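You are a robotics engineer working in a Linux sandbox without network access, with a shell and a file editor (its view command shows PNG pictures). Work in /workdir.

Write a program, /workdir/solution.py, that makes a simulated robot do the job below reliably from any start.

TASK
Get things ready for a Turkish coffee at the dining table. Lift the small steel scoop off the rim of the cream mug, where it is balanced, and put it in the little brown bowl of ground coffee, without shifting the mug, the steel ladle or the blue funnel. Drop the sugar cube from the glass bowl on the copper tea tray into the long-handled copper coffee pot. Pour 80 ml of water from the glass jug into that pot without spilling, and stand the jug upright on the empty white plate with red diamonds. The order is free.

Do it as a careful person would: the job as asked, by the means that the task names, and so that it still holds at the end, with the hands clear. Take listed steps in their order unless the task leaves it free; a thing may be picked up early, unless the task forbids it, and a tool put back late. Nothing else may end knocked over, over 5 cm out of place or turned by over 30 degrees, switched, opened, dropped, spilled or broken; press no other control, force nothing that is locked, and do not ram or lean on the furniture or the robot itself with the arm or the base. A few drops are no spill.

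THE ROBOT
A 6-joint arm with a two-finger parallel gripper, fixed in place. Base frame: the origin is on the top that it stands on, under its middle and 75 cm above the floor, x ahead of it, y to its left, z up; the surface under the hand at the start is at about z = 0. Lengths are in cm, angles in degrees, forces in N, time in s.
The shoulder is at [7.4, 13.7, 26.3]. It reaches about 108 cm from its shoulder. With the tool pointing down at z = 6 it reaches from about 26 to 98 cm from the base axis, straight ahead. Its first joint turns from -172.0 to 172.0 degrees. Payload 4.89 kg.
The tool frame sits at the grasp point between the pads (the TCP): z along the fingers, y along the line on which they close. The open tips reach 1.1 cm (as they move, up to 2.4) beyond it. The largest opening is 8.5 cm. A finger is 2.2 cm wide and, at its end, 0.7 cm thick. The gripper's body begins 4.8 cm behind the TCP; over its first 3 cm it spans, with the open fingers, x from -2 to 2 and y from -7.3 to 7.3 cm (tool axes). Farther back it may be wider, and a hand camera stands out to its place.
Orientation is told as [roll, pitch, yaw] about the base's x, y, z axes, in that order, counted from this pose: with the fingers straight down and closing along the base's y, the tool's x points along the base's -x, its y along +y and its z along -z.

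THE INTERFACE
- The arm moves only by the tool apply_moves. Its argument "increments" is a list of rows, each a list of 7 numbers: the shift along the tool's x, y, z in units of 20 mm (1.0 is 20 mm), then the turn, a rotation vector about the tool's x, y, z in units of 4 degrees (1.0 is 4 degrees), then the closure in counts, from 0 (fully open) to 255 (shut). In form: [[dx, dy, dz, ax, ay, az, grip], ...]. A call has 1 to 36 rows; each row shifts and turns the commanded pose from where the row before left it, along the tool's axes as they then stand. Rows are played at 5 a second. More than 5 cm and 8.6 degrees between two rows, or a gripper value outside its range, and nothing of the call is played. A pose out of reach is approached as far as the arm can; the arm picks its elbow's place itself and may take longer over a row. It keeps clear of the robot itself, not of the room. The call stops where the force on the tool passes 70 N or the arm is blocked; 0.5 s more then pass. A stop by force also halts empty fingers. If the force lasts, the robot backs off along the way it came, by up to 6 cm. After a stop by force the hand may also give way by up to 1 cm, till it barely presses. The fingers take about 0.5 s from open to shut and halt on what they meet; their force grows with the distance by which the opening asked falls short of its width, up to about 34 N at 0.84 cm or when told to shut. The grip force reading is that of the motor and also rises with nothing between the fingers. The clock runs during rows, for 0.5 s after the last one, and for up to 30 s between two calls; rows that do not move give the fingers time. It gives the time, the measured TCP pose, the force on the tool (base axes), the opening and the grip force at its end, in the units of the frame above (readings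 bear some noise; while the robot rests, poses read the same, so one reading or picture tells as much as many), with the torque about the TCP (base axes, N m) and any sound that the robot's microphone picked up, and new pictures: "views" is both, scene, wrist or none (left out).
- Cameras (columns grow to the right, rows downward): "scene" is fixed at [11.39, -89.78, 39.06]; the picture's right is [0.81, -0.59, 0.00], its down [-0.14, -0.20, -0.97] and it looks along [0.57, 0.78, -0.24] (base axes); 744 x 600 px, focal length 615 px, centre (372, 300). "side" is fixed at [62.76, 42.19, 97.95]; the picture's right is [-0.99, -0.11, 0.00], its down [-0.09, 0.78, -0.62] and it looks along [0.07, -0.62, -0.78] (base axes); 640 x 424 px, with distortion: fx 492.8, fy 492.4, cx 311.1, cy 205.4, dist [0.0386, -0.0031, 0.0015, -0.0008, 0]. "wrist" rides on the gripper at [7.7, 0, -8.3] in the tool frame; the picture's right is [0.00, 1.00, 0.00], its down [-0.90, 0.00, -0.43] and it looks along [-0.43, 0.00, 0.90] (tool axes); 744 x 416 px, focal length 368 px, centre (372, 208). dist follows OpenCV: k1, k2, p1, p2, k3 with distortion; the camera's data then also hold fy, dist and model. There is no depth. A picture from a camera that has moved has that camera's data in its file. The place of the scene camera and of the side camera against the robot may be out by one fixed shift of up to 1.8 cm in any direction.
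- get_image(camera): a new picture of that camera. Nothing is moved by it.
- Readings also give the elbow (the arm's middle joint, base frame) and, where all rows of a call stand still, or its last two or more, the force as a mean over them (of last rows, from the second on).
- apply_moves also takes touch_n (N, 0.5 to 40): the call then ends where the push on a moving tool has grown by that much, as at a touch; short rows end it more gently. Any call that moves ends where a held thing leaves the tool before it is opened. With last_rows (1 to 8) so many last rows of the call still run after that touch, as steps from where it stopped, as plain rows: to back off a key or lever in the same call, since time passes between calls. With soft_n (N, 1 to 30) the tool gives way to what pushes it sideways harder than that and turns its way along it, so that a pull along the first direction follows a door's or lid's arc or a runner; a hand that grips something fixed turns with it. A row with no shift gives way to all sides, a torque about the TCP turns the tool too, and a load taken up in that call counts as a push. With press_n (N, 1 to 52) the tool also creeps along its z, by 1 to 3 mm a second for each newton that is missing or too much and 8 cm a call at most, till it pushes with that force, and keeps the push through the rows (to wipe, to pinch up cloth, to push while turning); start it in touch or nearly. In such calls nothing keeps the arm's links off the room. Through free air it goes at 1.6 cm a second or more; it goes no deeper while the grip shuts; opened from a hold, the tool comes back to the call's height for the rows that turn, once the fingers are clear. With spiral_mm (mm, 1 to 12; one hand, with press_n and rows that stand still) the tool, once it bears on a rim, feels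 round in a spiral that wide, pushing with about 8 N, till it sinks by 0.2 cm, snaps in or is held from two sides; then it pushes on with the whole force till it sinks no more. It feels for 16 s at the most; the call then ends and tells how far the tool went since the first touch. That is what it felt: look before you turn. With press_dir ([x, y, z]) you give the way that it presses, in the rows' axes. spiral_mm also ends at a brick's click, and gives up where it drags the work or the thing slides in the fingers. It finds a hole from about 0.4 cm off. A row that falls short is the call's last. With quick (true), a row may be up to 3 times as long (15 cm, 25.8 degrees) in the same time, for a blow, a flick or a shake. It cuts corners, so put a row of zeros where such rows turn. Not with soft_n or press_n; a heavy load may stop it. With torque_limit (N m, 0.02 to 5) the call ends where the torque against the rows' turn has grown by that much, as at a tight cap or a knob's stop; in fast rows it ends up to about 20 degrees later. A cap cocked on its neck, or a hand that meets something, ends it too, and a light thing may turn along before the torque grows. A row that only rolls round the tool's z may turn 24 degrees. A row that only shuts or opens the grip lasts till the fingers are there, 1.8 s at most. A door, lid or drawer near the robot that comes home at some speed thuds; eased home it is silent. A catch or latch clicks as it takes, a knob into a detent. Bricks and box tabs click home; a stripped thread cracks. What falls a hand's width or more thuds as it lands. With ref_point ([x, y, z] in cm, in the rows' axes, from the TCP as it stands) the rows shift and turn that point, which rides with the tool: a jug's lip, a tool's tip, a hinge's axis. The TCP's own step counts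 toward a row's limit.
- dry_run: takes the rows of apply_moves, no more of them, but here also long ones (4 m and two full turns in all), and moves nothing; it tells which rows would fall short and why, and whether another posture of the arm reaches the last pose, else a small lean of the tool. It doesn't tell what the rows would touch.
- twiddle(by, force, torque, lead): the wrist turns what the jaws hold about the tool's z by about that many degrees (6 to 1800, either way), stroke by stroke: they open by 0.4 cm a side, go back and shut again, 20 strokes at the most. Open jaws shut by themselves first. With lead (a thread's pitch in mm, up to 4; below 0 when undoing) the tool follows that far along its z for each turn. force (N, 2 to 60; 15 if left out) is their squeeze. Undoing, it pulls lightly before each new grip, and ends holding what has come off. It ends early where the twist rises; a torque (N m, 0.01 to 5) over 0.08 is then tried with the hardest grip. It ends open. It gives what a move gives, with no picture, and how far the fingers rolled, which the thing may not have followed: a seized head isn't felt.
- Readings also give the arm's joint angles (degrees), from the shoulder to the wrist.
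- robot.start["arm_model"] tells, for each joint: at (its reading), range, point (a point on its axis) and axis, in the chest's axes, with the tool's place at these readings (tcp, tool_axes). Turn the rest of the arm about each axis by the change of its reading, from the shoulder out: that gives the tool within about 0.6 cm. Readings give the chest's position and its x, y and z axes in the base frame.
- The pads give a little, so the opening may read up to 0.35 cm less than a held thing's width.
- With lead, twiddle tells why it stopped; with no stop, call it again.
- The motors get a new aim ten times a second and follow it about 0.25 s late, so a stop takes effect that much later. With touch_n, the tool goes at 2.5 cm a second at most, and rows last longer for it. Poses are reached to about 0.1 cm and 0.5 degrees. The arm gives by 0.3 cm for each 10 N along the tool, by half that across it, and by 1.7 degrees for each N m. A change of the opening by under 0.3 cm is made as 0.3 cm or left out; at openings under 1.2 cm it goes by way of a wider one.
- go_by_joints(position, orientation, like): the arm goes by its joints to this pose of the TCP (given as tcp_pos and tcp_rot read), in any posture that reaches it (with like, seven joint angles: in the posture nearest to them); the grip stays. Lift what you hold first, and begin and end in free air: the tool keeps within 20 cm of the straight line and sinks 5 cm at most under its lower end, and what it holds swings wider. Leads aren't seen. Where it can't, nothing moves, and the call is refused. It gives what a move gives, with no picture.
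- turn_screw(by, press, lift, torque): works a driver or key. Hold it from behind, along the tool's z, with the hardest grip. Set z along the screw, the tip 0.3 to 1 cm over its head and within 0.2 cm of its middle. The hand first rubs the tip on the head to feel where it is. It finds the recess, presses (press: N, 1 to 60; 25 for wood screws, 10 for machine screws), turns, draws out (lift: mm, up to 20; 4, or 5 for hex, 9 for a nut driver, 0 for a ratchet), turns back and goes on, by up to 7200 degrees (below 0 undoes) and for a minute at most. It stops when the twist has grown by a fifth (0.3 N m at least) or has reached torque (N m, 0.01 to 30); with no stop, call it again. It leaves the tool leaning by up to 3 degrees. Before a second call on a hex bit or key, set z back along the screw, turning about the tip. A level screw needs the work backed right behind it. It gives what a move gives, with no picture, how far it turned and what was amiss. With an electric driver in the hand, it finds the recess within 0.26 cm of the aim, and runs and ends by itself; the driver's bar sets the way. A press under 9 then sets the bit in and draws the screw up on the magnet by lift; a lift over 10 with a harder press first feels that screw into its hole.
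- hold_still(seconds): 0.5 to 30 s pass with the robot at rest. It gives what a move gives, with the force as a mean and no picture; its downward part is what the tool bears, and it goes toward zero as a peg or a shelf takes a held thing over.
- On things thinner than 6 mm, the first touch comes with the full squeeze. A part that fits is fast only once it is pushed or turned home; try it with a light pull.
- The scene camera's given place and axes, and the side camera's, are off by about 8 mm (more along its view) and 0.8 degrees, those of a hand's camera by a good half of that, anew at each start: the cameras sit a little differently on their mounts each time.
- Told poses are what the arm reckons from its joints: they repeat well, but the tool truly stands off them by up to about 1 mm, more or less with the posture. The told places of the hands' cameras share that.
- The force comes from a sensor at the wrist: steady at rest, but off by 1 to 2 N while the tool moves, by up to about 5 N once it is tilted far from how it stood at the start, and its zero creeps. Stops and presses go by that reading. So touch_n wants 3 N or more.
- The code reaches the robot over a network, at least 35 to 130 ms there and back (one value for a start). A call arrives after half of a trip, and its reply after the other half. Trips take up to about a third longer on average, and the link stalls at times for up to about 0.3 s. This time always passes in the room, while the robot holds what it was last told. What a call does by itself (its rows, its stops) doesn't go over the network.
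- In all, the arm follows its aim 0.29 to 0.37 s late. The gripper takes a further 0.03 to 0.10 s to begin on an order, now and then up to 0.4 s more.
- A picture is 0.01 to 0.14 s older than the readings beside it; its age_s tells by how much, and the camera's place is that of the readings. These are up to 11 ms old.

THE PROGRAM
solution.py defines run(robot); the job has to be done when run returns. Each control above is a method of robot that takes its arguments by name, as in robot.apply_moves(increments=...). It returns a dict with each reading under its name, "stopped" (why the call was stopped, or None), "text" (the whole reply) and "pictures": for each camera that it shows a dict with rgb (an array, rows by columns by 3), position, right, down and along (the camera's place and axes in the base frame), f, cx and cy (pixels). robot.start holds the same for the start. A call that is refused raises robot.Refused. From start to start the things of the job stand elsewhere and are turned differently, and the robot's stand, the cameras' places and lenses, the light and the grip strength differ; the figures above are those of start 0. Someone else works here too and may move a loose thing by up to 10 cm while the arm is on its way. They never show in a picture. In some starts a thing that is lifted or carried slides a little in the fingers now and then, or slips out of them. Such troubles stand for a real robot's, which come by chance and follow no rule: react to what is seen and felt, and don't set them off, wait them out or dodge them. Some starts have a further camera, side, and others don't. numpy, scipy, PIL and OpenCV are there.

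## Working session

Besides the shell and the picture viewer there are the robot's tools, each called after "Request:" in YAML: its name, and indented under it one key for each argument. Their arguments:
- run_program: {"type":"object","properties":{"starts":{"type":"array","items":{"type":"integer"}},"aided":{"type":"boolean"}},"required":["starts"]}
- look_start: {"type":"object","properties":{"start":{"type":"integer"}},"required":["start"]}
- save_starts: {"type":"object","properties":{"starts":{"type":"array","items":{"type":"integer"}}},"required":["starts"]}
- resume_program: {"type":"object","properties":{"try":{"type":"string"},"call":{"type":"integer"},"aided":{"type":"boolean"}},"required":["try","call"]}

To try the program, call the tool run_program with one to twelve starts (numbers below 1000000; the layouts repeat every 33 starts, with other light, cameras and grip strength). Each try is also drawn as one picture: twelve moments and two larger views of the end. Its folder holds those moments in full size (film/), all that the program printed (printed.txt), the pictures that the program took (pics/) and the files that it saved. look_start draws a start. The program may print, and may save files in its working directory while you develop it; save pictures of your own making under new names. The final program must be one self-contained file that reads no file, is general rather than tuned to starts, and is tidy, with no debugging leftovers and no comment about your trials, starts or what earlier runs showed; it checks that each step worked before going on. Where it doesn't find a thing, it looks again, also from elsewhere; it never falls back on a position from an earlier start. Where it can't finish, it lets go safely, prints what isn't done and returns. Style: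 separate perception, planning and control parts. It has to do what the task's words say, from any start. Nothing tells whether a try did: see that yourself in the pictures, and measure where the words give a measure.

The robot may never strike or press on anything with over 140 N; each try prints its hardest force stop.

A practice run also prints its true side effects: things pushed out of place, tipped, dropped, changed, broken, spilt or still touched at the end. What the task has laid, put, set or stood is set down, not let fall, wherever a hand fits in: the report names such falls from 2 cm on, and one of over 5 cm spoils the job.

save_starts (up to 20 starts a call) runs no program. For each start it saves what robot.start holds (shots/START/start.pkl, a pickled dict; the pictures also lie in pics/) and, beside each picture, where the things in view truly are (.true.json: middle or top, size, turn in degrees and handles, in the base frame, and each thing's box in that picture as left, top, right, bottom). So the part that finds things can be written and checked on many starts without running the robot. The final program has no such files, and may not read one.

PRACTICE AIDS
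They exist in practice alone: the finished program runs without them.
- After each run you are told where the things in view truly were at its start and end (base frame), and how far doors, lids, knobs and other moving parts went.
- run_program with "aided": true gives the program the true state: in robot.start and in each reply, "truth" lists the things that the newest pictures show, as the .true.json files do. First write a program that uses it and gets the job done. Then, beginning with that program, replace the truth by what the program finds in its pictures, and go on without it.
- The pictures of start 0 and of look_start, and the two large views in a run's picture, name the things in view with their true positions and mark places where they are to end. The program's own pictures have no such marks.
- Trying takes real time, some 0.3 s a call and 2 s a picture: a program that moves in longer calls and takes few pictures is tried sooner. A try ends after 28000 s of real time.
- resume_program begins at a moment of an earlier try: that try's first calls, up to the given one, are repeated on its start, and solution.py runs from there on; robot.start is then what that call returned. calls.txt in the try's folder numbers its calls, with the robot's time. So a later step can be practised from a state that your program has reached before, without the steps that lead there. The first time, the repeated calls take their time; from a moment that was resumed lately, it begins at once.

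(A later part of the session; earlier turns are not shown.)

Request:
run_program:
  starts: [22,25,28,31,32,100,101,102,103,104,122,128]
  aided: true

```text
start 22: the program ran to its end; ended at 350 s after 151 calls; force stops 0; side effects: cezve tipped; sugar cube on the floor; spilled 75 ml or g; cezve was pushed out of place; cezve is still touched; something was spilt; picture: runs/024_start22/film.png
truly, at the start (base frame, cm): ladle middle [111.0, -27.0, 4.8], turned 90.0 degrees; funnel middle [122.0, -26.0, 6.7], turned 90.0 degrees; mug middle [101.0, -27.8, 5.2], turned -90.0 degrees; coffee scoop middle [101.0, -24.3, 9.9], turned 90.0 degrees; ground coffee bowl middle [74.4, -31.2, 1.5], turned 85.0 degrees; sugar cube middle [46.1, -39.4, 1.5], turned 4.0 degrees; copper coffee pot middle [71.5, -43.0, 5.3], turned 180.0 degrees; glass jug middle [66.9, 7.9, 8.5], turned 20.0 degrees; meze plate middle [43.0, -0.2, 1.3], turned -6.0 degrees; coffee mill crank middle [23.5, -31.0, 19.3], turned to -0.0 degrees (shut 0.0, open 360.0); tea glass middle [41.0, -26.0, 5.6], turned 0.0 degrees; hand coffee mill middle [23.5, -25.0, 8.5], turned 180.0 degrees; tea glass middle [53.0, -26.0, 5.6], turned 0.0 degrees; coffee cup middle [23.5, -23.5, 3.8], turned 90.0 degrees; tea saucer middle [41.0, -26.0, 1.5], turned 0.0 degrees; tea spoon middle [38.5, -36.1, 0.6], turned 90.0 degrees
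truly, at the end (base frame, cm): ladle middle [111.0, -27.0, 4.8], turned 90.0 degrees; funnel middle [122.0, -26.0, 6.7], turned 90.0 degrees; mug middle [101.0, -27.8, 5.2], turned -90.0 degrees; coffee scoop middle [73.2, -28.1, 2.5], turned 103.0 degrees; ground coffee bowl middle [74.4, -31.2, 1.5], turned 85.0 degrees; sugar cube middle [51.0, 30.2, -74.4], turned 3.0 degrees; copper coffee pot middle [41.0, 38.2, 44.3], turned -108.0 degrees; glass jug middle [44.4, -2.1, 9.5], turned -56.0 degrees; meze plate middle [43.0, -0.2, 1.3], turned -6.0 degrees
truly, parts that move: coffee mill crank turns from 0 (shut) to 360 (open) degrees: -0 at the start, -0 to -0 on the way, -0 at the end
All done, with 80 ml in the pot.
emptied 0.0 [45. 40. 42.] 1.04

start 25: the program crashed; ended at 360 s after 185 calls; force stops 0; side effects: none; picture: runs/024_start25/film.png
truly, at the start (base frame, cm): ladle middle [111.0, -27.0, 4.8], turned 90.0 degrees; funnel middle [122.0, -26.0, 6.7], turned 90.0 degrees; mug middle [101.0, -27.8, 5.2], turned -90.0 degrees; coffee scoop middle [101.0, -24.3, 9.9], turned 90.0 degrees; ground coffee bowl middle [73.2, -25.5, 1.5], turned -57.0 degrees; sugar cube middle [46.1, -39.4, 1.5], turned 4.0 degrees; copper coffee pot middle [71.5, -43.0, 5.3], turned 180.0 degrees; glass jug middle [82.2, 4.9, 8.5], turned 98.0 degrees; meze plate middle [58.3, 2.4, 1.3], turned -106.0 degrees; tea glass middle [53.0, -26.0, 5.6], turned 0.0 degrees; tea glass middle [41.0, -26.0, 5.6], turned 0.0 degrees; tea saucer middle [53.0, -26.0, 1.5], turned 0.0 degrees; tea saucer middle [41.0, -26.0, 1.5], turned 0.0 degrees; coffee mill crank middle [23.5, -31.0, 19.3], turned to -0.0 degrees (shut 0.0, open 360.0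)
truly, at the end (base frame, cm): ladle middle [111.0, -27.0, 4.8], turned 90.0 degrees; funnel middle [122.0, -26.0, 6.7], turned 90.0 degrees; mug middle [101.0, -27.8, 5.2], turned -90.0 degrees; coffee scoop middle [72.2, -22.2, 2.5], turned 101.0 degrees; ground coffee bowl middle [73.2, -25.5, 1.5], turned -57.0 degrees; sugar cube middle [74.5, -36.4, 1.3], turned -81.0 degrees; copper coffee pot middle [69.7, -39.4, 5.3], turned -165.0 degrees; glass jug middle [59.8, 0.6, 9.5], turned -56.0 degrees; meze plate middle [58.3, 2.4, 1.3], turned -107.0 degrees; tea spoon middle [55.5, -36.1, 0.6], turned 90.0 degrees; tea glass middle [53.0, -26.0, 5.6], turned 0.0 degrees; tea saucer middle [53.0, -26.0, 1.5], turned 0.0 degrees; sugar bowl middle [46.9, -38.6, 2.0], turned 0.0 degrees; tea tray middle [47.0, -32.0, 1.0], turned 0.0 degrees; walnut middle [52.8, -63.0, 2.6], turned 90.0 degrees; walnut middle [50.0, -60.2, 2.6], turned -180.0 degrees
truly, parts that move: coffee mill crank turns from 0 (shut) to 360 (open) degrees: -0 at the start, -0 to -0 on the way, -0 at the end
Trouble: the load has slipped in the fingers or out of them
All done, with 82 ml in the pot.
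Traceback (most recent call last):
  File "solution.py", line 1683, in run
    try: JOB[0].run(); note('cpu', round(time.process_time() - t0)); AFTER(JOB[0])
                                                                     ~~~~~^^^^^^^^
  File "solution.py", line 1705, in AFTER
    pot = job.places['pot']; empty_pot(job.arm, job.planner, pot.p, pot.yaw)
                             ~~~~~~~~~^^^^^^^^^^^^^^^^^^^^^^^^^^^^^^^^^^^^^^
  File "solution.py", line 1700, in empty_pot
    a.grip(2.6); a.move(pl.route(a.posture, kin.joints(G.shifted(10 * UP)), 26), BRISK); a.straight(G, GENTLE); a.grip(SHUT); a.straight(G.shifted(12 * UP), GENTLE)
                                                                                                                              ~~~~~~~~~~^^^^^^^^^^^^^^^^^^^^^^^^^^^^
  File "solution.py", line 1135, in straight
    self.move(between(self.pose, pose), pace)
    ~~~~~~~~~^^^^^^^^^^^^^^^^^^^^^^^^^^^^^^^^
  File "solution.py", line 1132, in move
    self.move_rows(poses)
    ~~~~~~~~~~~~~~^^^^^^^
  File "solution.py", line 1128, in move_rows
    raise Trouble(stop)
<run_path>.Trouble: stopped in row 11: the held thing left the tool; the commanded pose is now the measured one

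start 28: the program ran to its end; ended at 345 s after 151 calls; force stops 0; side effects: cezve tipped; sugar cube on the floor; spilled 72 ml or g; cezve was pushed out of place; cezve is still touched; something was spilt; picture: runs/024_start28/film.png
truly, at the start (base frame, cm): ladle middle [111.0, -27.0, 4.8], turned 90.0 degrees; funnel middle [122.0, -26.0, 6.7], turned 90.0 degrees; mug middle [101.0, -27.8, 5.2], turned -90.0 degrees; coffee scoop middle [101.0, -24.3, 9.9], turned 90.0 degrees; ground coffee bowl middle [73.5, -26.0, 1.5], turned -39.0 degrees; sugar cube middle [46.1, -39.4, 1.5], turned 4.0 degrees; copper coffee pot middle [71.5, -43.0, 5.3], turned 180.0 degrees; glass jug middle [75.5, -5.4, 8.5], turned 105.0 degrees; meze plate middle [49.1, -5.1, 1.3], turned -80.0 degrees; coffee mill crank middle [23.5, -31.0, 19.3], turned to -0.0 degrees (shut 0.0, open 360.0); tea glass middle [53.0, -26.0, 5.6], turned 0.0 degrees; tea glass middle [41.0, -26.0, 5.6], turned 0.0 degrees; tea saucer middle [53.0, -26.0, 1.5], turned 0.0 degrees; tea saucer middle [41.0, -26.0, 1.5], turned 0.0 degrees; tea tray middle [47.0, -32.0, 1.0], turned 0.0 degrees; hand coffee mill middle [23.5, -25.0, 8.5], turned 180.0 degrees
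truly, at the end (base frame, cm): ladle middle [111.0, -27.0, 4.8], turned 90.0 degrees; funnel middle [122.0, -26.0, 6.7], turned 90.0 degrees; mug middle [101.0, -27.8, 5.2], turned -90.0 degrees; coffee scoop middle [72.3, -22.8, 2.5], turned 102.0 degrees; ground coffee bowl middle [73.5, -26.0, 1.5], turned -39.0 degrees; sugar cube middle [51.3, 36.3, -74.2], turned 92.0 degrees; copper coffee pot middle [39.8, 39.8, 46.0], turned -108.0 degrees; glass jug middle [50.4, -7.1, 9.5], turned -55.0 degrees; meze plate middle [49.1, -5.1, 1.3], turned -81.0 degrees
truly, parts that move: coffee mill crank turns from 0 (shut) to 360 (open) degrees: -0 at the start, -0 to -0 on the way, -0 at the end
All done, with 80 ml in the pot.
emptied 0.0 [45. 40. 42.] 0.72

start 31: the program ran to its end; ended at 349 s after 153 calls; force stops 0; side effects: cezve tipped; sugar cube on the floor; spilled 71 ml or g; cezve was pushed out of place; cezve is still touched; something was spilt; picture: runs/024_start31/film.png
truly, at the start (base frame, cm): ladle middle [111.0, -27.0, 4.8], turned 90.0 degrees; funnel middle [122.0, -26.0, 6.7], turned 90.0 degrees; mug middle [100.6, -28.0, 5.2], turned 88.0 degrees; coffee scoop middle [100.4, -31.5, 9.9], turned -92.0 degrees; ground coffee bowl middle [82.7, -31.7, 1.5], turned 110.0 degrees; sugar cube middle [46.1, -39.4, 1.5], turned 4.0 degrees; copper coffee pot middle [71.5, -43.0, 5.3], turned 180.0 degrees; glass jug middle [78.1, -2.5, 8.5], turned -42.0 degrees; meze plate middle [42.1, -2.8, 1.3], turned 120.0 degrees; coffee mill crank middle [23.5, -31.0, 19.3], turned to -0.0 degrees (shut 0.0, open 360.0); nutcracker lever middle [20.1, -65.0, 16.9], turned to -0.0 degrees (shut 0.0, open 60.0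); hand coffee mill middle [23.5, -25.0, 8.5], turned 180.0 degrees; tea glass middle [41.0, -26.0, 5.6], turned 0.0 degrees; tea spoon middle [38.5, -36.1, 0.6], turned 90.0 degrees
truly, at the end (base frame, cm): ladle middle [111.0, -27.0, 4.8], turned 90.0 degrees; funnel middle [122.0, -26.0, 6.7], turned 90.0 degrees; mug middle [100.6, -28.0, 5.2], turned 88.0 degrees; coffee scoop middle [79.3, -33.0, 2.5], turned -146.0 degrees; ground coffee bowl middle [82.7, -31.7, 1.5], turned 110.0 degrees; sugar cube middle [44.1, 50.7, -74.4], turned -140.0 degrees; copper coffee pot middle [41.1, 38.2, 44.2], turned -109.0 degrees; glass jug middle [43.5, -5.1, 9.5], turned -54.0 degrees; meze plate middle [42.1, -2.8, 1.3], turned 120.0 degrees
truly, parts that move: coffee mill crank turns from 0 (shut) to 360 (open) degrees: -0 at the start, -0 to -0 on the way, -0 at the end; nutcracker lever turns from 0 (shut) to 60 (open) degrees: -0 at the start, -0 to -0 on the way, -0 at the end
All done, with 77 ml in the pot.
emptied 0.0 [45. 40. 42.] 1.08

start 32: the program ran to its end; ended at 483 s after 225 calls; force stops 0; side effects: cezve tipped; sugar cube on the floor; spilled 79 ml or g; cezve was pushed out of place; cezve is still touched; something was spilt; picture: runs/024_start32/film.png
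truly, at the start (base frame, cm): ladle middle [111.0, -27.0, 4.8], turned 90.0 degrees; funnel middle [122.0, -26.0, 6.7], turned 90.0 degrees; mug middle [101.0, -27.8, 5.2], turned -90.0 degrees; coffee scoop middle [101.0, -24.3, 9.9], turned 90.0 degrees; ground coffee bowl middle [86.5, -30.4, 1.5], turned -105.0 degrees; sugar cube middle [46.1, -39.4, 1.5], turned 4.0 degrees; copper coffee pot middle [71.5, -43.0, 5.3], turned 180.0 degrees; glass jug middle [69.5, -17.8, 8.5], turned 80.0 degrees; meze plate middle [57.0, 4.6, 1.3], turned -19.0 degrees; coffee mill crank middle [23.5, -31.0, 19.3], turned to -0.0 degrees (shut 0.0, open 360.0); tea glass middle [53.0, -26.0, 5.6], turned 0.0 degrees; tea glass middle [41.0, -26.0, 5.6], turned 0.0 degrees; sugar bowl middle [47.0, -38.5, 2.0], turned 0.0 degrees; tea tray middle [47.0, -32.0, 1.0], turned 0.0 degrees; tea spoon middle [55.5, -36.1, 0.6], turned 90.0 degrees; tea saucer middle [53.0, -26.0, 1.5], turned 0.0 degrees
truly, at the end (base frame, cm): ladle middle [111.0, -27.0, 4.8], turned 90.0 degrees; funnel middle [122.0, -26.0, 6.7], turned 90.0 degrees; mug middle [101.0, -27.8, 5.2], turned -90.0 degrees; coffee scoop middle [84.5, -27.6, 2.5], turned 116.0 degrees; ground coffee bowl middle [86.5, -30.4, 1.5], turned -105.0 degrees; sugar cube middle [47.3, 16.9, -74.2], turned -86.0 degrees; copper coffee pot middle [39.0, 39.2, 44.5], turned -121.0 degrees; glass jug middle [58.3, 2.5, 9.5], turned -55.0 degrees; meze plate middle [57.0, 4.6, 1.3], turned -19.0 degrees
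truly, parts that move: coffee mill crank turns from 0 (shut) to 360 (open) degrees: -0 at the start, -0 to -0 on the way, -0 at the end
Trouble: the load has slipped in the fingers or out of them
Trouble: the jug has slid too far in the fingers to pour from it
All done, with 80 ml in the pot.
emptied 0.0 [45. 40. 42.] 0.29

start 100: the program ran to its end; ended at 365 s after 152 calls; force stops 0; side effects: cezve tipped; sugar cube on the floor; spilled 65 ml or g; cezve was pushed out of place; cezve is still touched; something was spilt; picture: runs/024_start100/film.png
truly, at the start (base frame, cm): ladle middle [111.0, -27.0, 4.8], turned 90.0 degrees; funnel middle [122.0, -26.0, 6.7], turned 90.0 degrees; mug middle [101.0, -27.8, 5.2], turned -90.0 degrees; coffee scoop middle [101.0, -24.3, 9.9], turned 90.0 degrees; ground coffee bowl middle [77.5, -26.6, 1.5], turned -158.0 degrees; sugar cube middle [46.1, -39.4, 1.5], turned 4.0 degrees; copper coffee pot middle [71.5, -43.0, 5.3], turned 180.0 degrees; glass jug middle [78.8, -10.0, 8.5], turned 17.0 degrees; meze plate middle [39.9, 2.8, 1.3], turned -110.0 degrees
truly, at the end (base frame, cm): ladle middle [111.0, -27.0, 4.8], turned 90.0 degrees; funnel middle [122.0, -26.0, 6.7], turned 90.0 degrees; mug middle [101.0, -27.8, 5.2], turned -90.0 degrees; coffee scoop middle [75.6, -23.8, 2.5], turned 117.0 degrees; ground coffee bowl middle [77.5, -26.6, 1.5], turned -158.0 degrees; sugar cube middle [56.3, 26.8, -74.4], turned -34.0 degrees; copper coffee pot middle [40.9, 38.2, 44.1], turned -111.0 degrees; glass jug middle [41.2, 1.1, 9.5], turned -56.0 degrees; meze plate middle [39.9, 2.8, 1.3], turned -111.0 degrees
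truly, parts that move: coffee mill crank turns from 0 (shut) to 360 (open) degrees: -0 at the start, -0 to -0 on the way, -0 at the end
All done, with 77 ml in the pot.
emptied 0.0 [45. 40. 42.] 1.03

start 101: the program crashed; ended at 503 s after 249 calls; force stops 0; side effects: none; picture: runs/024_start101/film.png
truly, at the start (base frame, cm): ladle middle [111.0, -27.0, 4.8], turned 90.0 degrees; funnel middle [122.0, -26.0, 6.7], turned 90.0 degrees; mug middle [101.0, -27.8, 5.2], turned -90.0 degrees; coffee scoop middle [101.0, -24.3, 9.9], turned 90.0 degrees; ground coffee bowl middle [82.5, -28.3, 1.5], turned -56.0 degrees; sugar cube middle [46.1, -39.4, 1.5], turned 4.0 degrees; copper coffee pot middle [71.5, -43.0, 5.3], turned 180.0 degrees; glass jug middle [81.8, -6.3, 8.5], turned 70.0 degrees; meze plate middle [38.5, 1.4, 1.3], turned 128.0 degrees
truly, at the end (base frame, cm): ladle middle [111.0, -27.0, 4.8], turned 90.0 degrees; funnel middle [122.0, -26.0, 6.7], turned 90.0 degrees; mug middle [101.0, -27.8, 5.2], turned -90.0 degrees; coffee scoop middle [80.5, -25.5, 2.5], turned 118.0 degrees; ground coffee bowl middle [82.5, -28.3, 1.5], turned -56.0 degrees; sugar cube middle [76.5, -41.4, 1.0], turned -6.0 degrees; copper coffee pot middle [70.2, -42.2, 5.3], turned -169.0 degrees; glass jug middle [39.7, -0.5, 9.5], turned -55.0 degrees; meze plate middle [38.5, 1.4, 1.3], turned 128.0 degrees; tea spoon middle [55.5, -36.1, 0.6], turned 90.0 degrees; tea glass middle [53.0, -26.0, 5.6], turned 0.0 degrees; tea saucer middle [53.0, -26.0, 1.5], turned 0.0 degrees; sugar bowl middle [46.9, -38.6, 2.0], turned 0.0 degrees; tea tray middle [47.0, -32.0, 1.0], turned 0.0 degrees; walnut middle [52.8, -63.0, 2.6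], turned 90.0 degrees; walnut middle [50.0, -60.2, 2.6], turned -180.0 degrees
truly, parts that move: coffee mill crank turns from 0 (shut) to 360 (open) degrees: -0 at the start, -0 to -0 on the way, -0 at the end
Trouble: the jug has slid too far in the fingers to pour from it
Trouble: the jug has slid too far in the fingers to pour from it
Trouble: the jug has slid too far in the fingers to pour from it
All done, with 78 ml in the pot.
Traceback (most recent call last):
  File "solution.py", line 1683, in run
    try: JOB[0].run(); note('cpu', round(time.process_time() - t0)); AFTER(JOB[0])
                                                                     ~~~~~^^^^^^^^
  File "solution.py", line 1705, in AFTER
    pot = job.places['pot']; empty_pot(job.arm, job.planner, pot.p, pot.yaw)
                             ~~~~~~~~~^^^^^^^^^^^^^^^^^^^^^^^^^^^^^^^^^^^^^^
  File "solution.py", line 1700, in empty_pot
    a.grip(2.6); a.move(pl.route(a.posture, kin.joints(G.shifted(10 * UP)), 26), BRISK); a.straight(G, GENTLE); a.grip(SHUT); a.straight(G.shifted(12 * UP), GENTLE)
                                                                                                                              ~~~~~~~~~~^^^^^^^^^^^^^^^^^^^^^^^^^^^^
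  File "solution.py", line 1135, in straight
    self.move(between(self.pose, pose), pace)
    ~~~~~~~~~^^^^^^^^^^^^^^^^^^^^^^^^^^^^^^^^
  File "solution.py", line 1132, in move
    self.move_rows(poses)
    ~~~~~~~~~~~~~~^^^^^^^
  File "solution.py", line 1128, in move_rows
    raise Trouble(stop)
<run_path>.Trouble: stopped in row 9: the held thing left the tool; the commanded pose is now the measured one

start 102: the program ran to its end; ended at 422 s after 180 calls; force stops 0; side effects: cezve tipped; sugar cube on the floor; spilled 67 ml or g; cezve was pushed out of place; cezve is still touched; something was spilt; picture: runs/024_start102/film.png
truly, at the start (base frame, cm): ladle middle [111.0, -27.0, 4.8], turned 90.0 degrees; funnel middle [122.0, -26.0, 6.7], turned 90.0 degrees; mug middle [101.0, -27.8, 5.2], turned -90.0 degrees; coffee scoop middle [101.0, -24.3, 9.9], turned 90.0 degrees; ground coffee bowl middle [70.2, -29.4, 1.5], turned 57.0 degrees; sugar cube middle [46.1, -39.4, 1.5], turned 4.0 degrees; copper coffee pot middle [71.5, -43.0, 5.3], turned 180.0 degrees; glass jug middle [67.4, 6.9, 8.5], turned -151.0 degrees; meze plate middle [42.5, -3.3, 1.3], turned -62.0 degrees; coffee mill crank middle [23.5, -31.0, 19.3], turned to -0.0 degrees (shut 0.0, open 360.0); nutcracker lever middle [20.1, -65.0, 16.9], turned to -0.0 degrees (shut 0.0, open 60.0); hand coffee mill middle [23.5, -25.0, 8.5], turned 180.0 degrees; tea spoon middle [38.5, -36.1, 0.6], turned 90.0 degrees; tea glass middle [41.0, -26.0, 5.6], turned 0.0 degrees; coffee cup middle [23.5, -23.5, 3.8], turned 90.0 degrees; sugar bowl middle [47.0, -38.5, 2.0], turned 0.0 degrees
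truly, at the end (base frame, cm): ladle middle [111.0, -27.0, 4.8], turned 90.0 degrees; funnel middle [122.0, -26.0, 6.7], turned 90.0 degrees; mug middle [101.0, -27.8, 5.2], turned -90.0 degrees; coffee scoop middle [70.5, -32.9, 2.5], turned -94.0 degrees; ground coffee bowl middle [70.2, -29.4, 1.5], turned 57.0 degrees; sugar cube middle [49.8, 38.5, -74.4], turned -79.0 degrees; copper coffee pot middle [39.5, 38.8, 44.0], turned -121.0 degrees; glass jug middle [42.4, -6.1, 9.5], turned -90.0 degrees; meze plate middle [42.5, -3.3, 1.3], turned -62.0 degrees
truly, parts that move: coffee mill crank turns from 0 (shut) to 360 (open) degrees: -0 at the start, -0 to -0 on the way, -0 at the end; nutcracker lever turns from 0 (shut) to 60 (open) degrees: -0 at the start, -0 to -0 on the way, -0 at the end
Trouble: the jug has slid too far in the fingers to pour from it
All done, with 78 ml in the pot.
emptied 0.0 [45. 40. 42.] 0.52

start 103: the program ran to its end; ended at 354 s after 152 calls; force stops 0; side effects: cezve tipped; sugar cube on the floor; spilled 79 ml or g; cezve was pushed out of place; cezve is still touched; something was spilt; picture: runs/024_start103/film.png
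truly, at the start (base frame, cm): ladle middle [111.0, -27.0, 4.8], turned 90.0 degrees; funnel middle [122.0, -26.0, 6.7], turned 90.0 degrees; mug middle [101.0, -27.8, 5.2], turned -90.0 degrees; coffee scoop middle [101.0, -24.3, 9.9], turned 90.0 degrees; ground coffee bowl middle [75.5, -19.4, 1.5], turned 155.0 degrees; sugar cube middle [46.1, -39.4, 1.5], turned 4.0 degrees; copper coffee pot middle [71.5, -43.0, 5.3], turned 180.0 degrees; glass jug middle [78.2, 3.8, 8.5], turned -172.0 degrees; meze plate middle [44.4, -3.6, 1.3], turned 160.0 degrees; tea glass middle [53.0, -26.0, 5.6], turned 0.0 degrees; tea glass middle [41.0, -26.0, 5.6], turned 0.0 degrees; coffee mill crank middle [23.5, -31.0, 19.3], turned to -0.0 degrees (shut 0.0, open 360.0); tea saucer middle [53.0, -26.0, 1.5], turned 0.0 degrees; tea saucer middle [41.0, -26.0, 1.5], turned 0.0 degrees; tea tray middle [47.0, -32.0, 1.0], turned 0.0 degrees; tea spoon middle [55.5, -36.1, 0.6], turned 90.0 degrees
truly, at the end (base frame, cm): ladle middle [111.0, -27.0, 4.8], turned 90.0 degrees; funnel middle [122.0, -26.0, 6.7], turned 90.0 degrees; mug middle [101.0, -27.8, 5.2], turned -90.0 degrees; coffee scoop middle [73.5, -16.5, 2.5], turned 119.0 degrees; ground coffee bowl middle [75.5, -19.4, 1.5], turned 155.0 degrees; sugar cube middle [28.7, 28.3, -74.2], turned -5.0 degrees; copper coffee pot middle [40.9, 38.3, 44.2], turned -109.0 degrees; glass jug middle [45.8, -5.6, 9.5], turned -54.0 degrees; meze plate middle [44.4, -3.6, 1.3], turned 160.0 degrees
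truly, parts that move: coffee mill crank turns from 0 (shut) to 360 (open) degrees: -0 at the start, -0 to -0 on the way, -0 at the end
All done, with 82 ml in the pot.
emptied 0.0 [45. 40. 42.] 1.03

start 104: the program ran to its end; ended at 356 s after 151 calls; force stops 0; side effects: cezve tipped; sugar cube on the floor; spilled 73 ml or g; cezve was pushed out of place; cezve is still touched; something was spilt; picture: runs/024_start104/film.png
truly, at the start (base frame, cm): ladle middle [111.0, -27.0, 4.8], turned 90.0 degrees; funnel middle [122.0, -26.0, 6.7], turned 90.0 degrees; mug middle [99.9, -25.2, 5.2], turned 86.0 degrees; coffee scoop middle [99.7, -28.7, 9.9], turned -94.0 degrees; ground coffee bowl middle [80.7, -16.4, 1.5], turned 24.0 degrees; sugar cube middle [46.1, -39.4, 1.5], turned 4.0 degrees; copper coffee pot middle [71.5, -43.0, 5.3], turned 180.0 degrees; glass jug middle [86.1, 8.5, 8.5], turned 4.0 degrees; meze plate middle [58.6, 2.8, 1.3], turned -161.0 degrees; tea glass middle [53.0, -26.0, 5.6], turned 0.0 degrees; tea glass middle [41.0, -26.0, 5.6], turned 0.0 degrees; coffee mill crank middle [23.5, -31.0, 19.3], turned to -0.0 degrees (shut 0.0, open 360.0); tea saucer middle [53.0, -26.0, 1.5], turned 0.0 degrees; tea saucer middle [41.0, -26.0, 1.5], turned 0.0 degrees; hand coffee mill middle [23.5, -25.0, 8.5], turned 180.0 degrees; tea tray middle [47.0, -32.0, 1.0], turned 0.0 degrees
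truly, at the end (base frame, cm): ladle middle [111.0, -27.0, 4.8], turned 90.0 degrees; funnel middle [122.0, -26.0, 6.7], turned 90.0 degrees; mug middle [99.9, -25.2, 5.2], turned 86.0 degrees; coffee scoop middle [77.7, -17.9, 2.5], turned -146.0 degrees; ground coffee bowl middle [80.7, -16.4, 1.5], turned 24.0 degrees; sugar cube middle [79.0, 40.7, -74.4], turned -162.0 degrees; copper coffee pot middle [40.7, 38.2, 44.0], turned -112.0 degrees; glass jug middle [60.0, 0.6, 9.5], turned -54.0 degrees; meze plate middle [58.6, 2.8, 1.3], turned -161.0 degrees
truly, parts that move: coffee mill crank turns from 0 (shut) to 360 (open) degrees: -0 at the start, -0 to -0 on the way, -0 at the end
All done, with 79 ml in the pot.
emptied 0.0 [45. 40. 42.] 1.05

start 122: the program ran to its end; ended at 480 s after 200 calls; force stops 0; side effects: cezve tipped; spilled 81 ml or g; cezve was pushed out of place; cezve is still touched; something was spilt; picture: runs/024_start122/film.png
truly, at the start (base frame, cm): ladle middle [22.6, -31.1, 4.8], turned -45.0 degrees; funnel middle [15.6, -39.6, 6.7], turned -45.0 degrees; mug middle [33.0, -24.2, 5.2], turned 131.0 degrees; coffee scoop middle [35.3, -26.8, 9.9], turned -50.0 degrees; ground coffee bowl middle [60.0, -32.1, 1.5], turned 69.0 degrees; sugar cube middle [59.7, 23.6, 1.5], turned -131.0 degrees; copper coffee pot middle [39.3, 8.2, 5.3], turned 45.0 degrees; glass jug middle [67.6, -15.0, 8.5], turned 5.0 degrees; meze plate middle [90.5, -2.5, 1.3], turned 97.0 degrees; round baking tray middle [21.9, -31.8, 1.8], turned -135.0 degrees
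truly, at the end (base frame, cm): ladle middle [22.6, -31.1, 4.8], turned -45.0 degrees; funnel middle [15.6, -39.6, 6.7], turned -45.0 degrees; mug middle [33.0, -24.2, 5.2], turned 131.0 degrees; coffee scoop middle [63.2, -32.2, 2.5], turned 0.0 degrees; ground coffee bowl middle [60.0, -32.1, 1.5], turned 69.0 degrees; sugar cube middle [34.9, -65.9, 0.6], turned -53.0 degrees; copper coffee pot middle [33.5, -55.2, 43.9], turned 153.0 degrees; glass jug middle [90.2, -0.2, 9.5], turned 95.0 degrees; meze plate middle [90.5, -2.5, 1.3], turned 97.0 degrees
truly, parts that move: coffee mill crank turns from 0 (shut) to 360 (open) degrees: -0 at the start, -0 to -0 on the way, -0 at the end
Trouble: the jug has slid too far in the fingers to pour from it
All done, with 83 ml in the pot.
emptied 2.444934689565156 [ 35. -60.  42.] 0.84

start 128: the program ran to its end; ended at 368 s after 152 calls; force stops 0; side effects: cezve tipped; spilled 65 ml or g; cezve was pushed out of place; cezve is still touched; something was spilt; picture: runs/024_start128/film.png
truly, at the start (base frame, cm): ladle middle [29.7, -24.0, 4.8], turned -45.0 degrees; funnel middle [22.6, -32.5, 6.7], turned -45.0 degrees; mug middle [35.2, -15.0, 5.2], turned -48.0 degrees; coffee scoop middle [32.9, -12.4, 9.9], turned 132.0 degrees; ground coffee bowl middle [45.8, -4.0, 1.5], turned 8.0 degrees; sugar cube middle [66.8, 30.6, 1.5], turned -131.0 degrees; copper coffee pot middle [46.3, 15.2, 5.3], turned 45.0 degrees; glass jug middle [63.2, -14.2, 8.5], turned -135.0 degrees; meze plate middle [102.3, 13.5, 1.3], turned 63.0 degrees; round baking tray middle [29.0, -24.7, 1.8], turned -135.0 degrees
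truly, at the end (base frame, cm): ladle middle [29.7, -24.0, 4.8], turned -45.0 degrees; funnel middle [22.6, -32.5, 6.7], turned -45.0 degrees; mug middle [35.2, -15.0, 5.2], turned -48.0 degrees; coffee scoop middle [48.7, -5.6, 2.5], turned -31.0 degrees; ground coffee bowl middle [45.7, -4.0, 1.5], turned 8.0 degrees; sugar cube middle [33.3, -61.3, 0.6], turned 172.0 degrees; copper coffee pot middle [33.6, -55.9, 44.4], turned 159.0 degrees; glass jug middle [99.2, 13.3, 9.5], turned -173.0 degrees; meze plate middle [102.3, 13.5, 1.3], turned 62.0 degrees
truly, parts that move: coffee mill crank turns from 0 (shut) to 360 (open) degrees: -0 at the start, -0 to -0 on the way, -0 at the end
All done, with 76 ml in the pot.
emptied 1.1493527151848761 [ 35. -60.  42.] 1.0
```

```bash
cd /workdir; for r in runs/024_*; do echo == $r; grep -E "POURED|AGAIN|level|TROUBLE|straddle|SOUND|MOVED|Trace" $r/notes.txt | sed 's/tilts.*//' | cut -c1-150; grep -A1 "drop_cube/carry" $r/notes.txt | grep "true in" | head -3; done
```

```text
== runs/024_start100
88 level 6.81 onset 66.49
134 POURED 52.4 gauged 53.3 total gauge 53.3 expected 49.6 onset 66.49 -> was 66.31 
139 AGAIN [53.7, 55.8]
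160 POURED 24.9 gauged 22.6 total gauge 75.0 expected 27.6 onset 68.46 -> was 68.71 
166 AGAIN [75.3, 72.6]
226 straddle [46.03, -39.3, 3.82] 2.95 [0.2, 0.2, 0.4]
233 straddle [46.92, -38.42, 3.37] 2.45 [0.6, -0.2, 0.3]
352 SOUND ['heard: thud, thud']
241    true in tool [-0.05  0.01  2.15] tilt 0 F [-0.7, -0.1, 0.0]
== runs/024_start101
91 level 7.142 onset 65.24
120 TROUBLE Trouble('the jug has slid too far in the fingers to pour from it') [64.5, -52.3, 25.73] 0.43 [-0.6, -0.6, -9.1]
175 TROUBLE Trouble('the jug has slid too far in the fingers to pour from it') [64.19, -52.06, 26.05] 0.43 [-1.0, -0.2, -8.8]
245 TROUBLE Trouble('the jug has slid too far in the fingers to pour from it') [81.74, -35.82, 27.35] 0.43 [-0.7, -0.9, -9.0]
320 POURED 51.9 gauged 52.7 total gauge 52.7 expected 49.6 onset 65.24 -> was 65.09 
326 AGAIN [53.0, 52.5]
345 POURED 25.6 gauged 23.5 total gauge 75.4 expected 28.1 onset 67.23 -> was 67.46 
351 AGAIN [77.0, 76.4]
408 straddle [45.92, -39.37, 3.89] 2.95 [-0.8, -0.4, 0.9]
415 straddle [46.88, -38.44, 3.34] 2.45 [-1.6, -0.3, -0.2]
422    true in tool [0.02 0.01 1.85] tilt 1 F [-0.9, -0.6, -0.2]
== runs/024_start102
85 level 7.715 onset 63.09
137 POURED 54.3 gauged 55.9 total gauge 55.9 expected 49.6 onset 63.09 -> was 62.79 
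143 AGAIN [56.3, 56.8]
143 TROUBLE Trouble('the jug has slid too far in the fingers to pour from it') [64.25, -53.66, 25.86] 0.48 [-0.9, -0.3, -8.6]
216 POURED 23.9 gauged 22.3 total gauge 76.7 expected 25.7 onset 65.02 -> was 65.19 
221 AGAIN [76.4, 75.2]
276 straddle [46.14, -39.61, 3.9] 2.92 [-0.8, -0.1, 1.3]
283 straddle [46.96, -38.66, 3.44] 2.44 [-0.8, -0.4, 0.6]
303 MOVED sugar cube ([76.9, -43.1, 14.7], 290.9) -> [77.3, -42.4, 1.0] tcp [72.63, -44.31, 20.54]
409 SOUND ['heard: thud']
291    true in tool [-0.07 -0.11  2.05] tilt 0 F [-0.8, 0.1, 0.8]
== runs/024_start103
84 level 7.924 onset 62.31
132 POURED 52.6 gauged 53.6 total gauge 53.6 expected 49.6 onset 62.31 -> was 62.12 
138 AGAIN [54.3, 54.8]
157 POURED 29.3 gauged 31.0 total gauge 83.6 expected 27.4 onset 64.28 -> was 64.11 
162 AGAIN [82.5, 85.2]
218 straddle [45.88, -39.47, 3.82] 2.89 [0.2, 0.8, 0.9]
224 straddle [46.9, -38.61, 3.35] 2.43 [0.6, 0.3, 0.4]
341 SOUND ['heard: thud']
232    true in tool [ 0.02 -0.03  1.85] tilt 0 F [1.1, 0.9, 0.6]
== runs/024_start104
85 level 6.954 onset 65.95
134 POURED 55.0 gauged 56.7 total gauge 56.7 expected 49.6 onset 65.95 -> was 65.6 
139 AGAIN [59.5, 59.4]
158 POURED 23.5 gauged 22.3 total gauge 77.2 expected 25.0 onset 67.87 -> was 68.01 
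164 AGAIN [79.8, 78.7]
220 straddle [46.19, -39.38, 3.83] 2.91 [0.1, -0.3, 0.1]
227 straddle [47.12, -38.52, 3.39] 2.45 [0.4, 0.3, -0.1]
247 MOVED sugar cube ([76.9, -43.0, 14.8], 234.7) -> [77.2, -42.1, 1.0] tcp [72.65, -44.08, 20.56]
344 SOUND ['heard: thud']
235    true in tool [-0.27 -0.04  1.94] tilt 1 F [0.0, 0.0, 0.0]
== runs/024_start122
83 level 6.699 onset 66.9
126 POURED 44.8 gauged 43.3 total gauge 43.3 expected 49.6 onset 66.9 -> was 67.22 
132 AGAIN [43.8, 43.8]
147 TROUBLE Trouble('the jug has slid too far in the fingers to pour from it') [33.87, 12.86, 27.59] 0.44 [-0.8, 0.1, -8.2]
241 POURED 29.5 gauged 25.5 total gauge 70.4 expected 35.2 onset 69.06 -> was 69.53 
247 AGAIN [71.8, 73.2]
270 POURED 8.9 gauged 12.2 total gauge 86.6 expected 5.7 onset 70.74 -> was 70.12 
277 AGAIN [87.2, 85.2]
350 straddle [59.68, 23.41, 3.74] 2.97 [-0.8, 0.5, -0.5]
356 straddle [59.84, 22.22, 3.39] 2.44 [-1.3, 0.7, -0.9]
376 MOVED sugar cube ([35.3, 4.5, 14.9], 364.3) -> [34.7, 3.9, 1.0] tcp [34.1, -0.12, 20.6]
467 SOUND ['heard: thud']
364    true in tool [ 0.21 -0.08  1.91] tilt 1 F [-0.4, 0.4, -0.4]
== runs/024_start128
81 level 7.877 onset 62.49
138 POURED 44.1 gauged 42.3 total gauge 42.3 expected 49.6 onset 62.49 -> was 62.85 
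144 AGAIN [42.2, 41.2]
164 POURED 32.4 gauged 29.3 total gauge 73.4 expected 35.9 onset 64.66 -> was 64.95 
170 AGAIN [74.7, 75.9]
232 straddle [66.74, 30.69, 3.79] 2.92 [-0.1, -0.4, -0.1]
239 straddle [66.75, 29.33, 3.37] 2.44 [0.7, -0.8, 0.2]
355 SOUND ['heard: thud']
247    true in tool [0.02 0.   1.92] tilt 0 F [1.1, -0.5, 0.9]
== runs/024_start22
85 level 7.271 onset 64.76
132 POURED 54.6 gauged 56.2 total gauge 56.2 expected 49.6 onset 64.76 -> was 64.44 
138 AGAIN [56.4, 55.7]
157 POURED 25.4 gauged 25.4 total gauge 80.0 expected 25.4 onset 66.68 -> was 66.68 
162 AGAIN [81.4, 81.0]
216 straddle [46.0, -39.46, 3.81] 2.92 [-0.1, 0.5, 0.4]
222 straddle [46.95, -38.62, 3.29] 2.44 [-0.4, 0.3, 0.0]
337 SOUND ['heard: thud']
230    true in tool [ 0.01 -0.04  1.84] tilt 0 F [-0.1, 0.0, 0.0]
== runs/024_start25
84 level 6.809 onset 66.49
99 TROUBLE Trouble('the load has slipped in the fingers or out of them') [78.69, 4.42, 20.76] 0.28 [0.3, 0.5, -8.9]
175 POURED 51.9 gauged 52.7 total gauge 52.7 expected 49.6 onset 66.49 -> was 66.34 
181 AGAIN [52.5, 53.9]
200 POURED 30.1 gauged 31.8 total gauge 83.8 expected 28.1 onset 68.48 -> was 68.3 
206 AGAIN [82.7, 84.4]
260 straddle [46.16, -39.29, 3.78] 2.92 [0.2, 0.1, -0.2]
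266 straddle [46.95, -38.43, 3.39] 2.4 [0.0, 0.1, -0.5]
274    true in tool [ 0.01 -0.02  2.13] tilt 0 F [0.2, 0.1, -0.1]
== runs/024_start28
83 level 7.625 onset 63.43
126 POURED 50.5 gauged 50.9 total gauge 50.9 expected 49.6 onset 63.43 -> was 63.37 
131 AGAIN [50.7, 51.7]
150 POURED 29.7 gauged 29.9 total gauge 80.4 expected 29.5 onset 65.45 -> was 65.43 
156 AGAIN [79.4, 76.1]
209 straddle [46.2, -39.45, 3.77] 2.96 [-0.1, -0.1, 1.1]
215 straddle [47.06, -38.46, 3.32] 2.44 [0.2, -0.1, 0.3]
332 SOUND ['heard: thud']
223    true in tool [-0.16  0.12  1.85] tilt 0 F [-0.6, -0.1, 0.7]
== runs/024_start31
84 level 8.4 onset 60.52
129 POURED 45.0 gauged 43.4 total gauge 43.4 expected 49.6 onset 60.52 -> was 60.83 
134 AGAIN [43.0, 42.6]
153 POURED 32.5 gauged 30.3 total gauge 75.3 expected 35.0 onset 62.68 -> was 62.88 
159 AGAIN [75.0, 74.1]
214 straddle [46.14, -39.49, 3.84] 2.93 [-0.1, -0.4, 0.4]
220 straddle [47.01, -38.62, 3.37] 2.45 [-0.5, -0.5, 0.1]
336 SOUND ['heard: thud, thud']
229    true in tool [-0.05 -0.01  1.9 ] tilt 1 F [-0.7, -0.5, -0.3]
== runs/024_start32
101 level 7.249 onset 64.84
124 TROUBLE Trouble('the load has slipped in the fingers or out of them') [65.9, -17.21, 20.8] 0.29 [0.5, 0.9, -9.4]
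195 POURED 50.3 gauged 50.5 total gauge 50.5 expected 49.6 onset 64.84 -> was 64.8 
200 AGAIN [51.6, 52.2]
214 TROUBLE Trouble('the jug has slid too far in the fingers to pour from it') [82.0, -35.83, 27.19] 0.43 [-0.2, 0.6, -7.7]
288 POURED 30.0 gauged 30.2 total gauge 80.5 expected 29.7 onset 66.87 -> was 66.84 
294 AGAIN [81.2, 81.3]
349 straddle [46.01, -39.51, 3.9] 2.93 [0.0, 0.9, 1.1]
356 straddle [46.89, -38.62, 3.4] 2.44 [0.0, 0.5, 0.4]
470 SOUND ['heard: thud']
364    true in tool [-0.1   0.06  1.92] tilt 0 F [-0.3, 0.9, 0.4]
```

```bash
cd /workdir; ls runs/024_start100 runs/024_start100/film | tr '\n' ' '; cat > /tmp/x4.py <<'EOF'
import glob
ims = []; lab = []
for r in ['024_start100', '024_start102', '024_start128', '024_start32', '022_start26', '022_start24']:
    f = sorted(glob.glob(f'runs/{r}/film/*.png'))
    print(f[-3:])
EOF
python3 /tmp/x4.py; cat dev/vol.py | head -30
```

```text
runs/024_start100: calls.txt film film.png log.pkl notes.txt pics printed.txt solution.py  runs/024_start100/film: 00_0s.png 01_20s.png 02_52s.png 03_82s.png 04_101s.png 05_130s.png 06_156s.png 07_190s.png 08_226s.png 09_276s.png 10_325s.png 11_365s.png ['runs/024_start100/film/09_276s.png', 'runs/024_start100/film/10_325s.png', 'runs/024_start100/film/11_365s.png']
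['runs/024_start102/film/09_291s.png', 'runs/024_start102/film/10_366s.png', 'runs/024_start102/film/11_422s.png']
['runs/024_start128/film/09_273s.png', 'runs/024_start128/film/10_320s.png', 'runs/024_start128/film/11_368s.png']
['runs/024_start32/film/09_338s.png', 'runs/024_start32/film/10_397s.png', 'runs/024_start32/film/11_483s.png']
['runs/022_start26/film/09_338s.png', 'runs/022_start26/film/10_403s.png', 'runs/022_start26/film/11_494s.png']
['runs/022_start24/film/09_403s.png', 'runs/022_start24/film/10_472s.png', 'runs/022_start24/film/11_555s.png']
import numpy as np
prof=np.array([(4.5,0.6),(4.9,2.5),(5.05,5),(4.9,8),(4.5,11),(4.05,14.5),(4.55,17.1)])
z=np.arange(0.6,17.1,0.02); r=np.interp(z,prof[:,1],prof[:,0])
def V(th,head=0):
    t=np.radians(th); x=((z-17.1)*np.cos(t)-head)/np.sin(t)+4.55   # water where x' > x
    c=np.clip(x/r,-1,1); return np.sum(r*r*(np.arccos(c)-c*np.sqrt(1-c*c)))*0.02
if __name__=='__main__':
    for th in range(52,88,3): print(th,round(V(th)),round(V(th-.5)-V(th+.5),1),round((V(th,.1)-V(th))*10))
```

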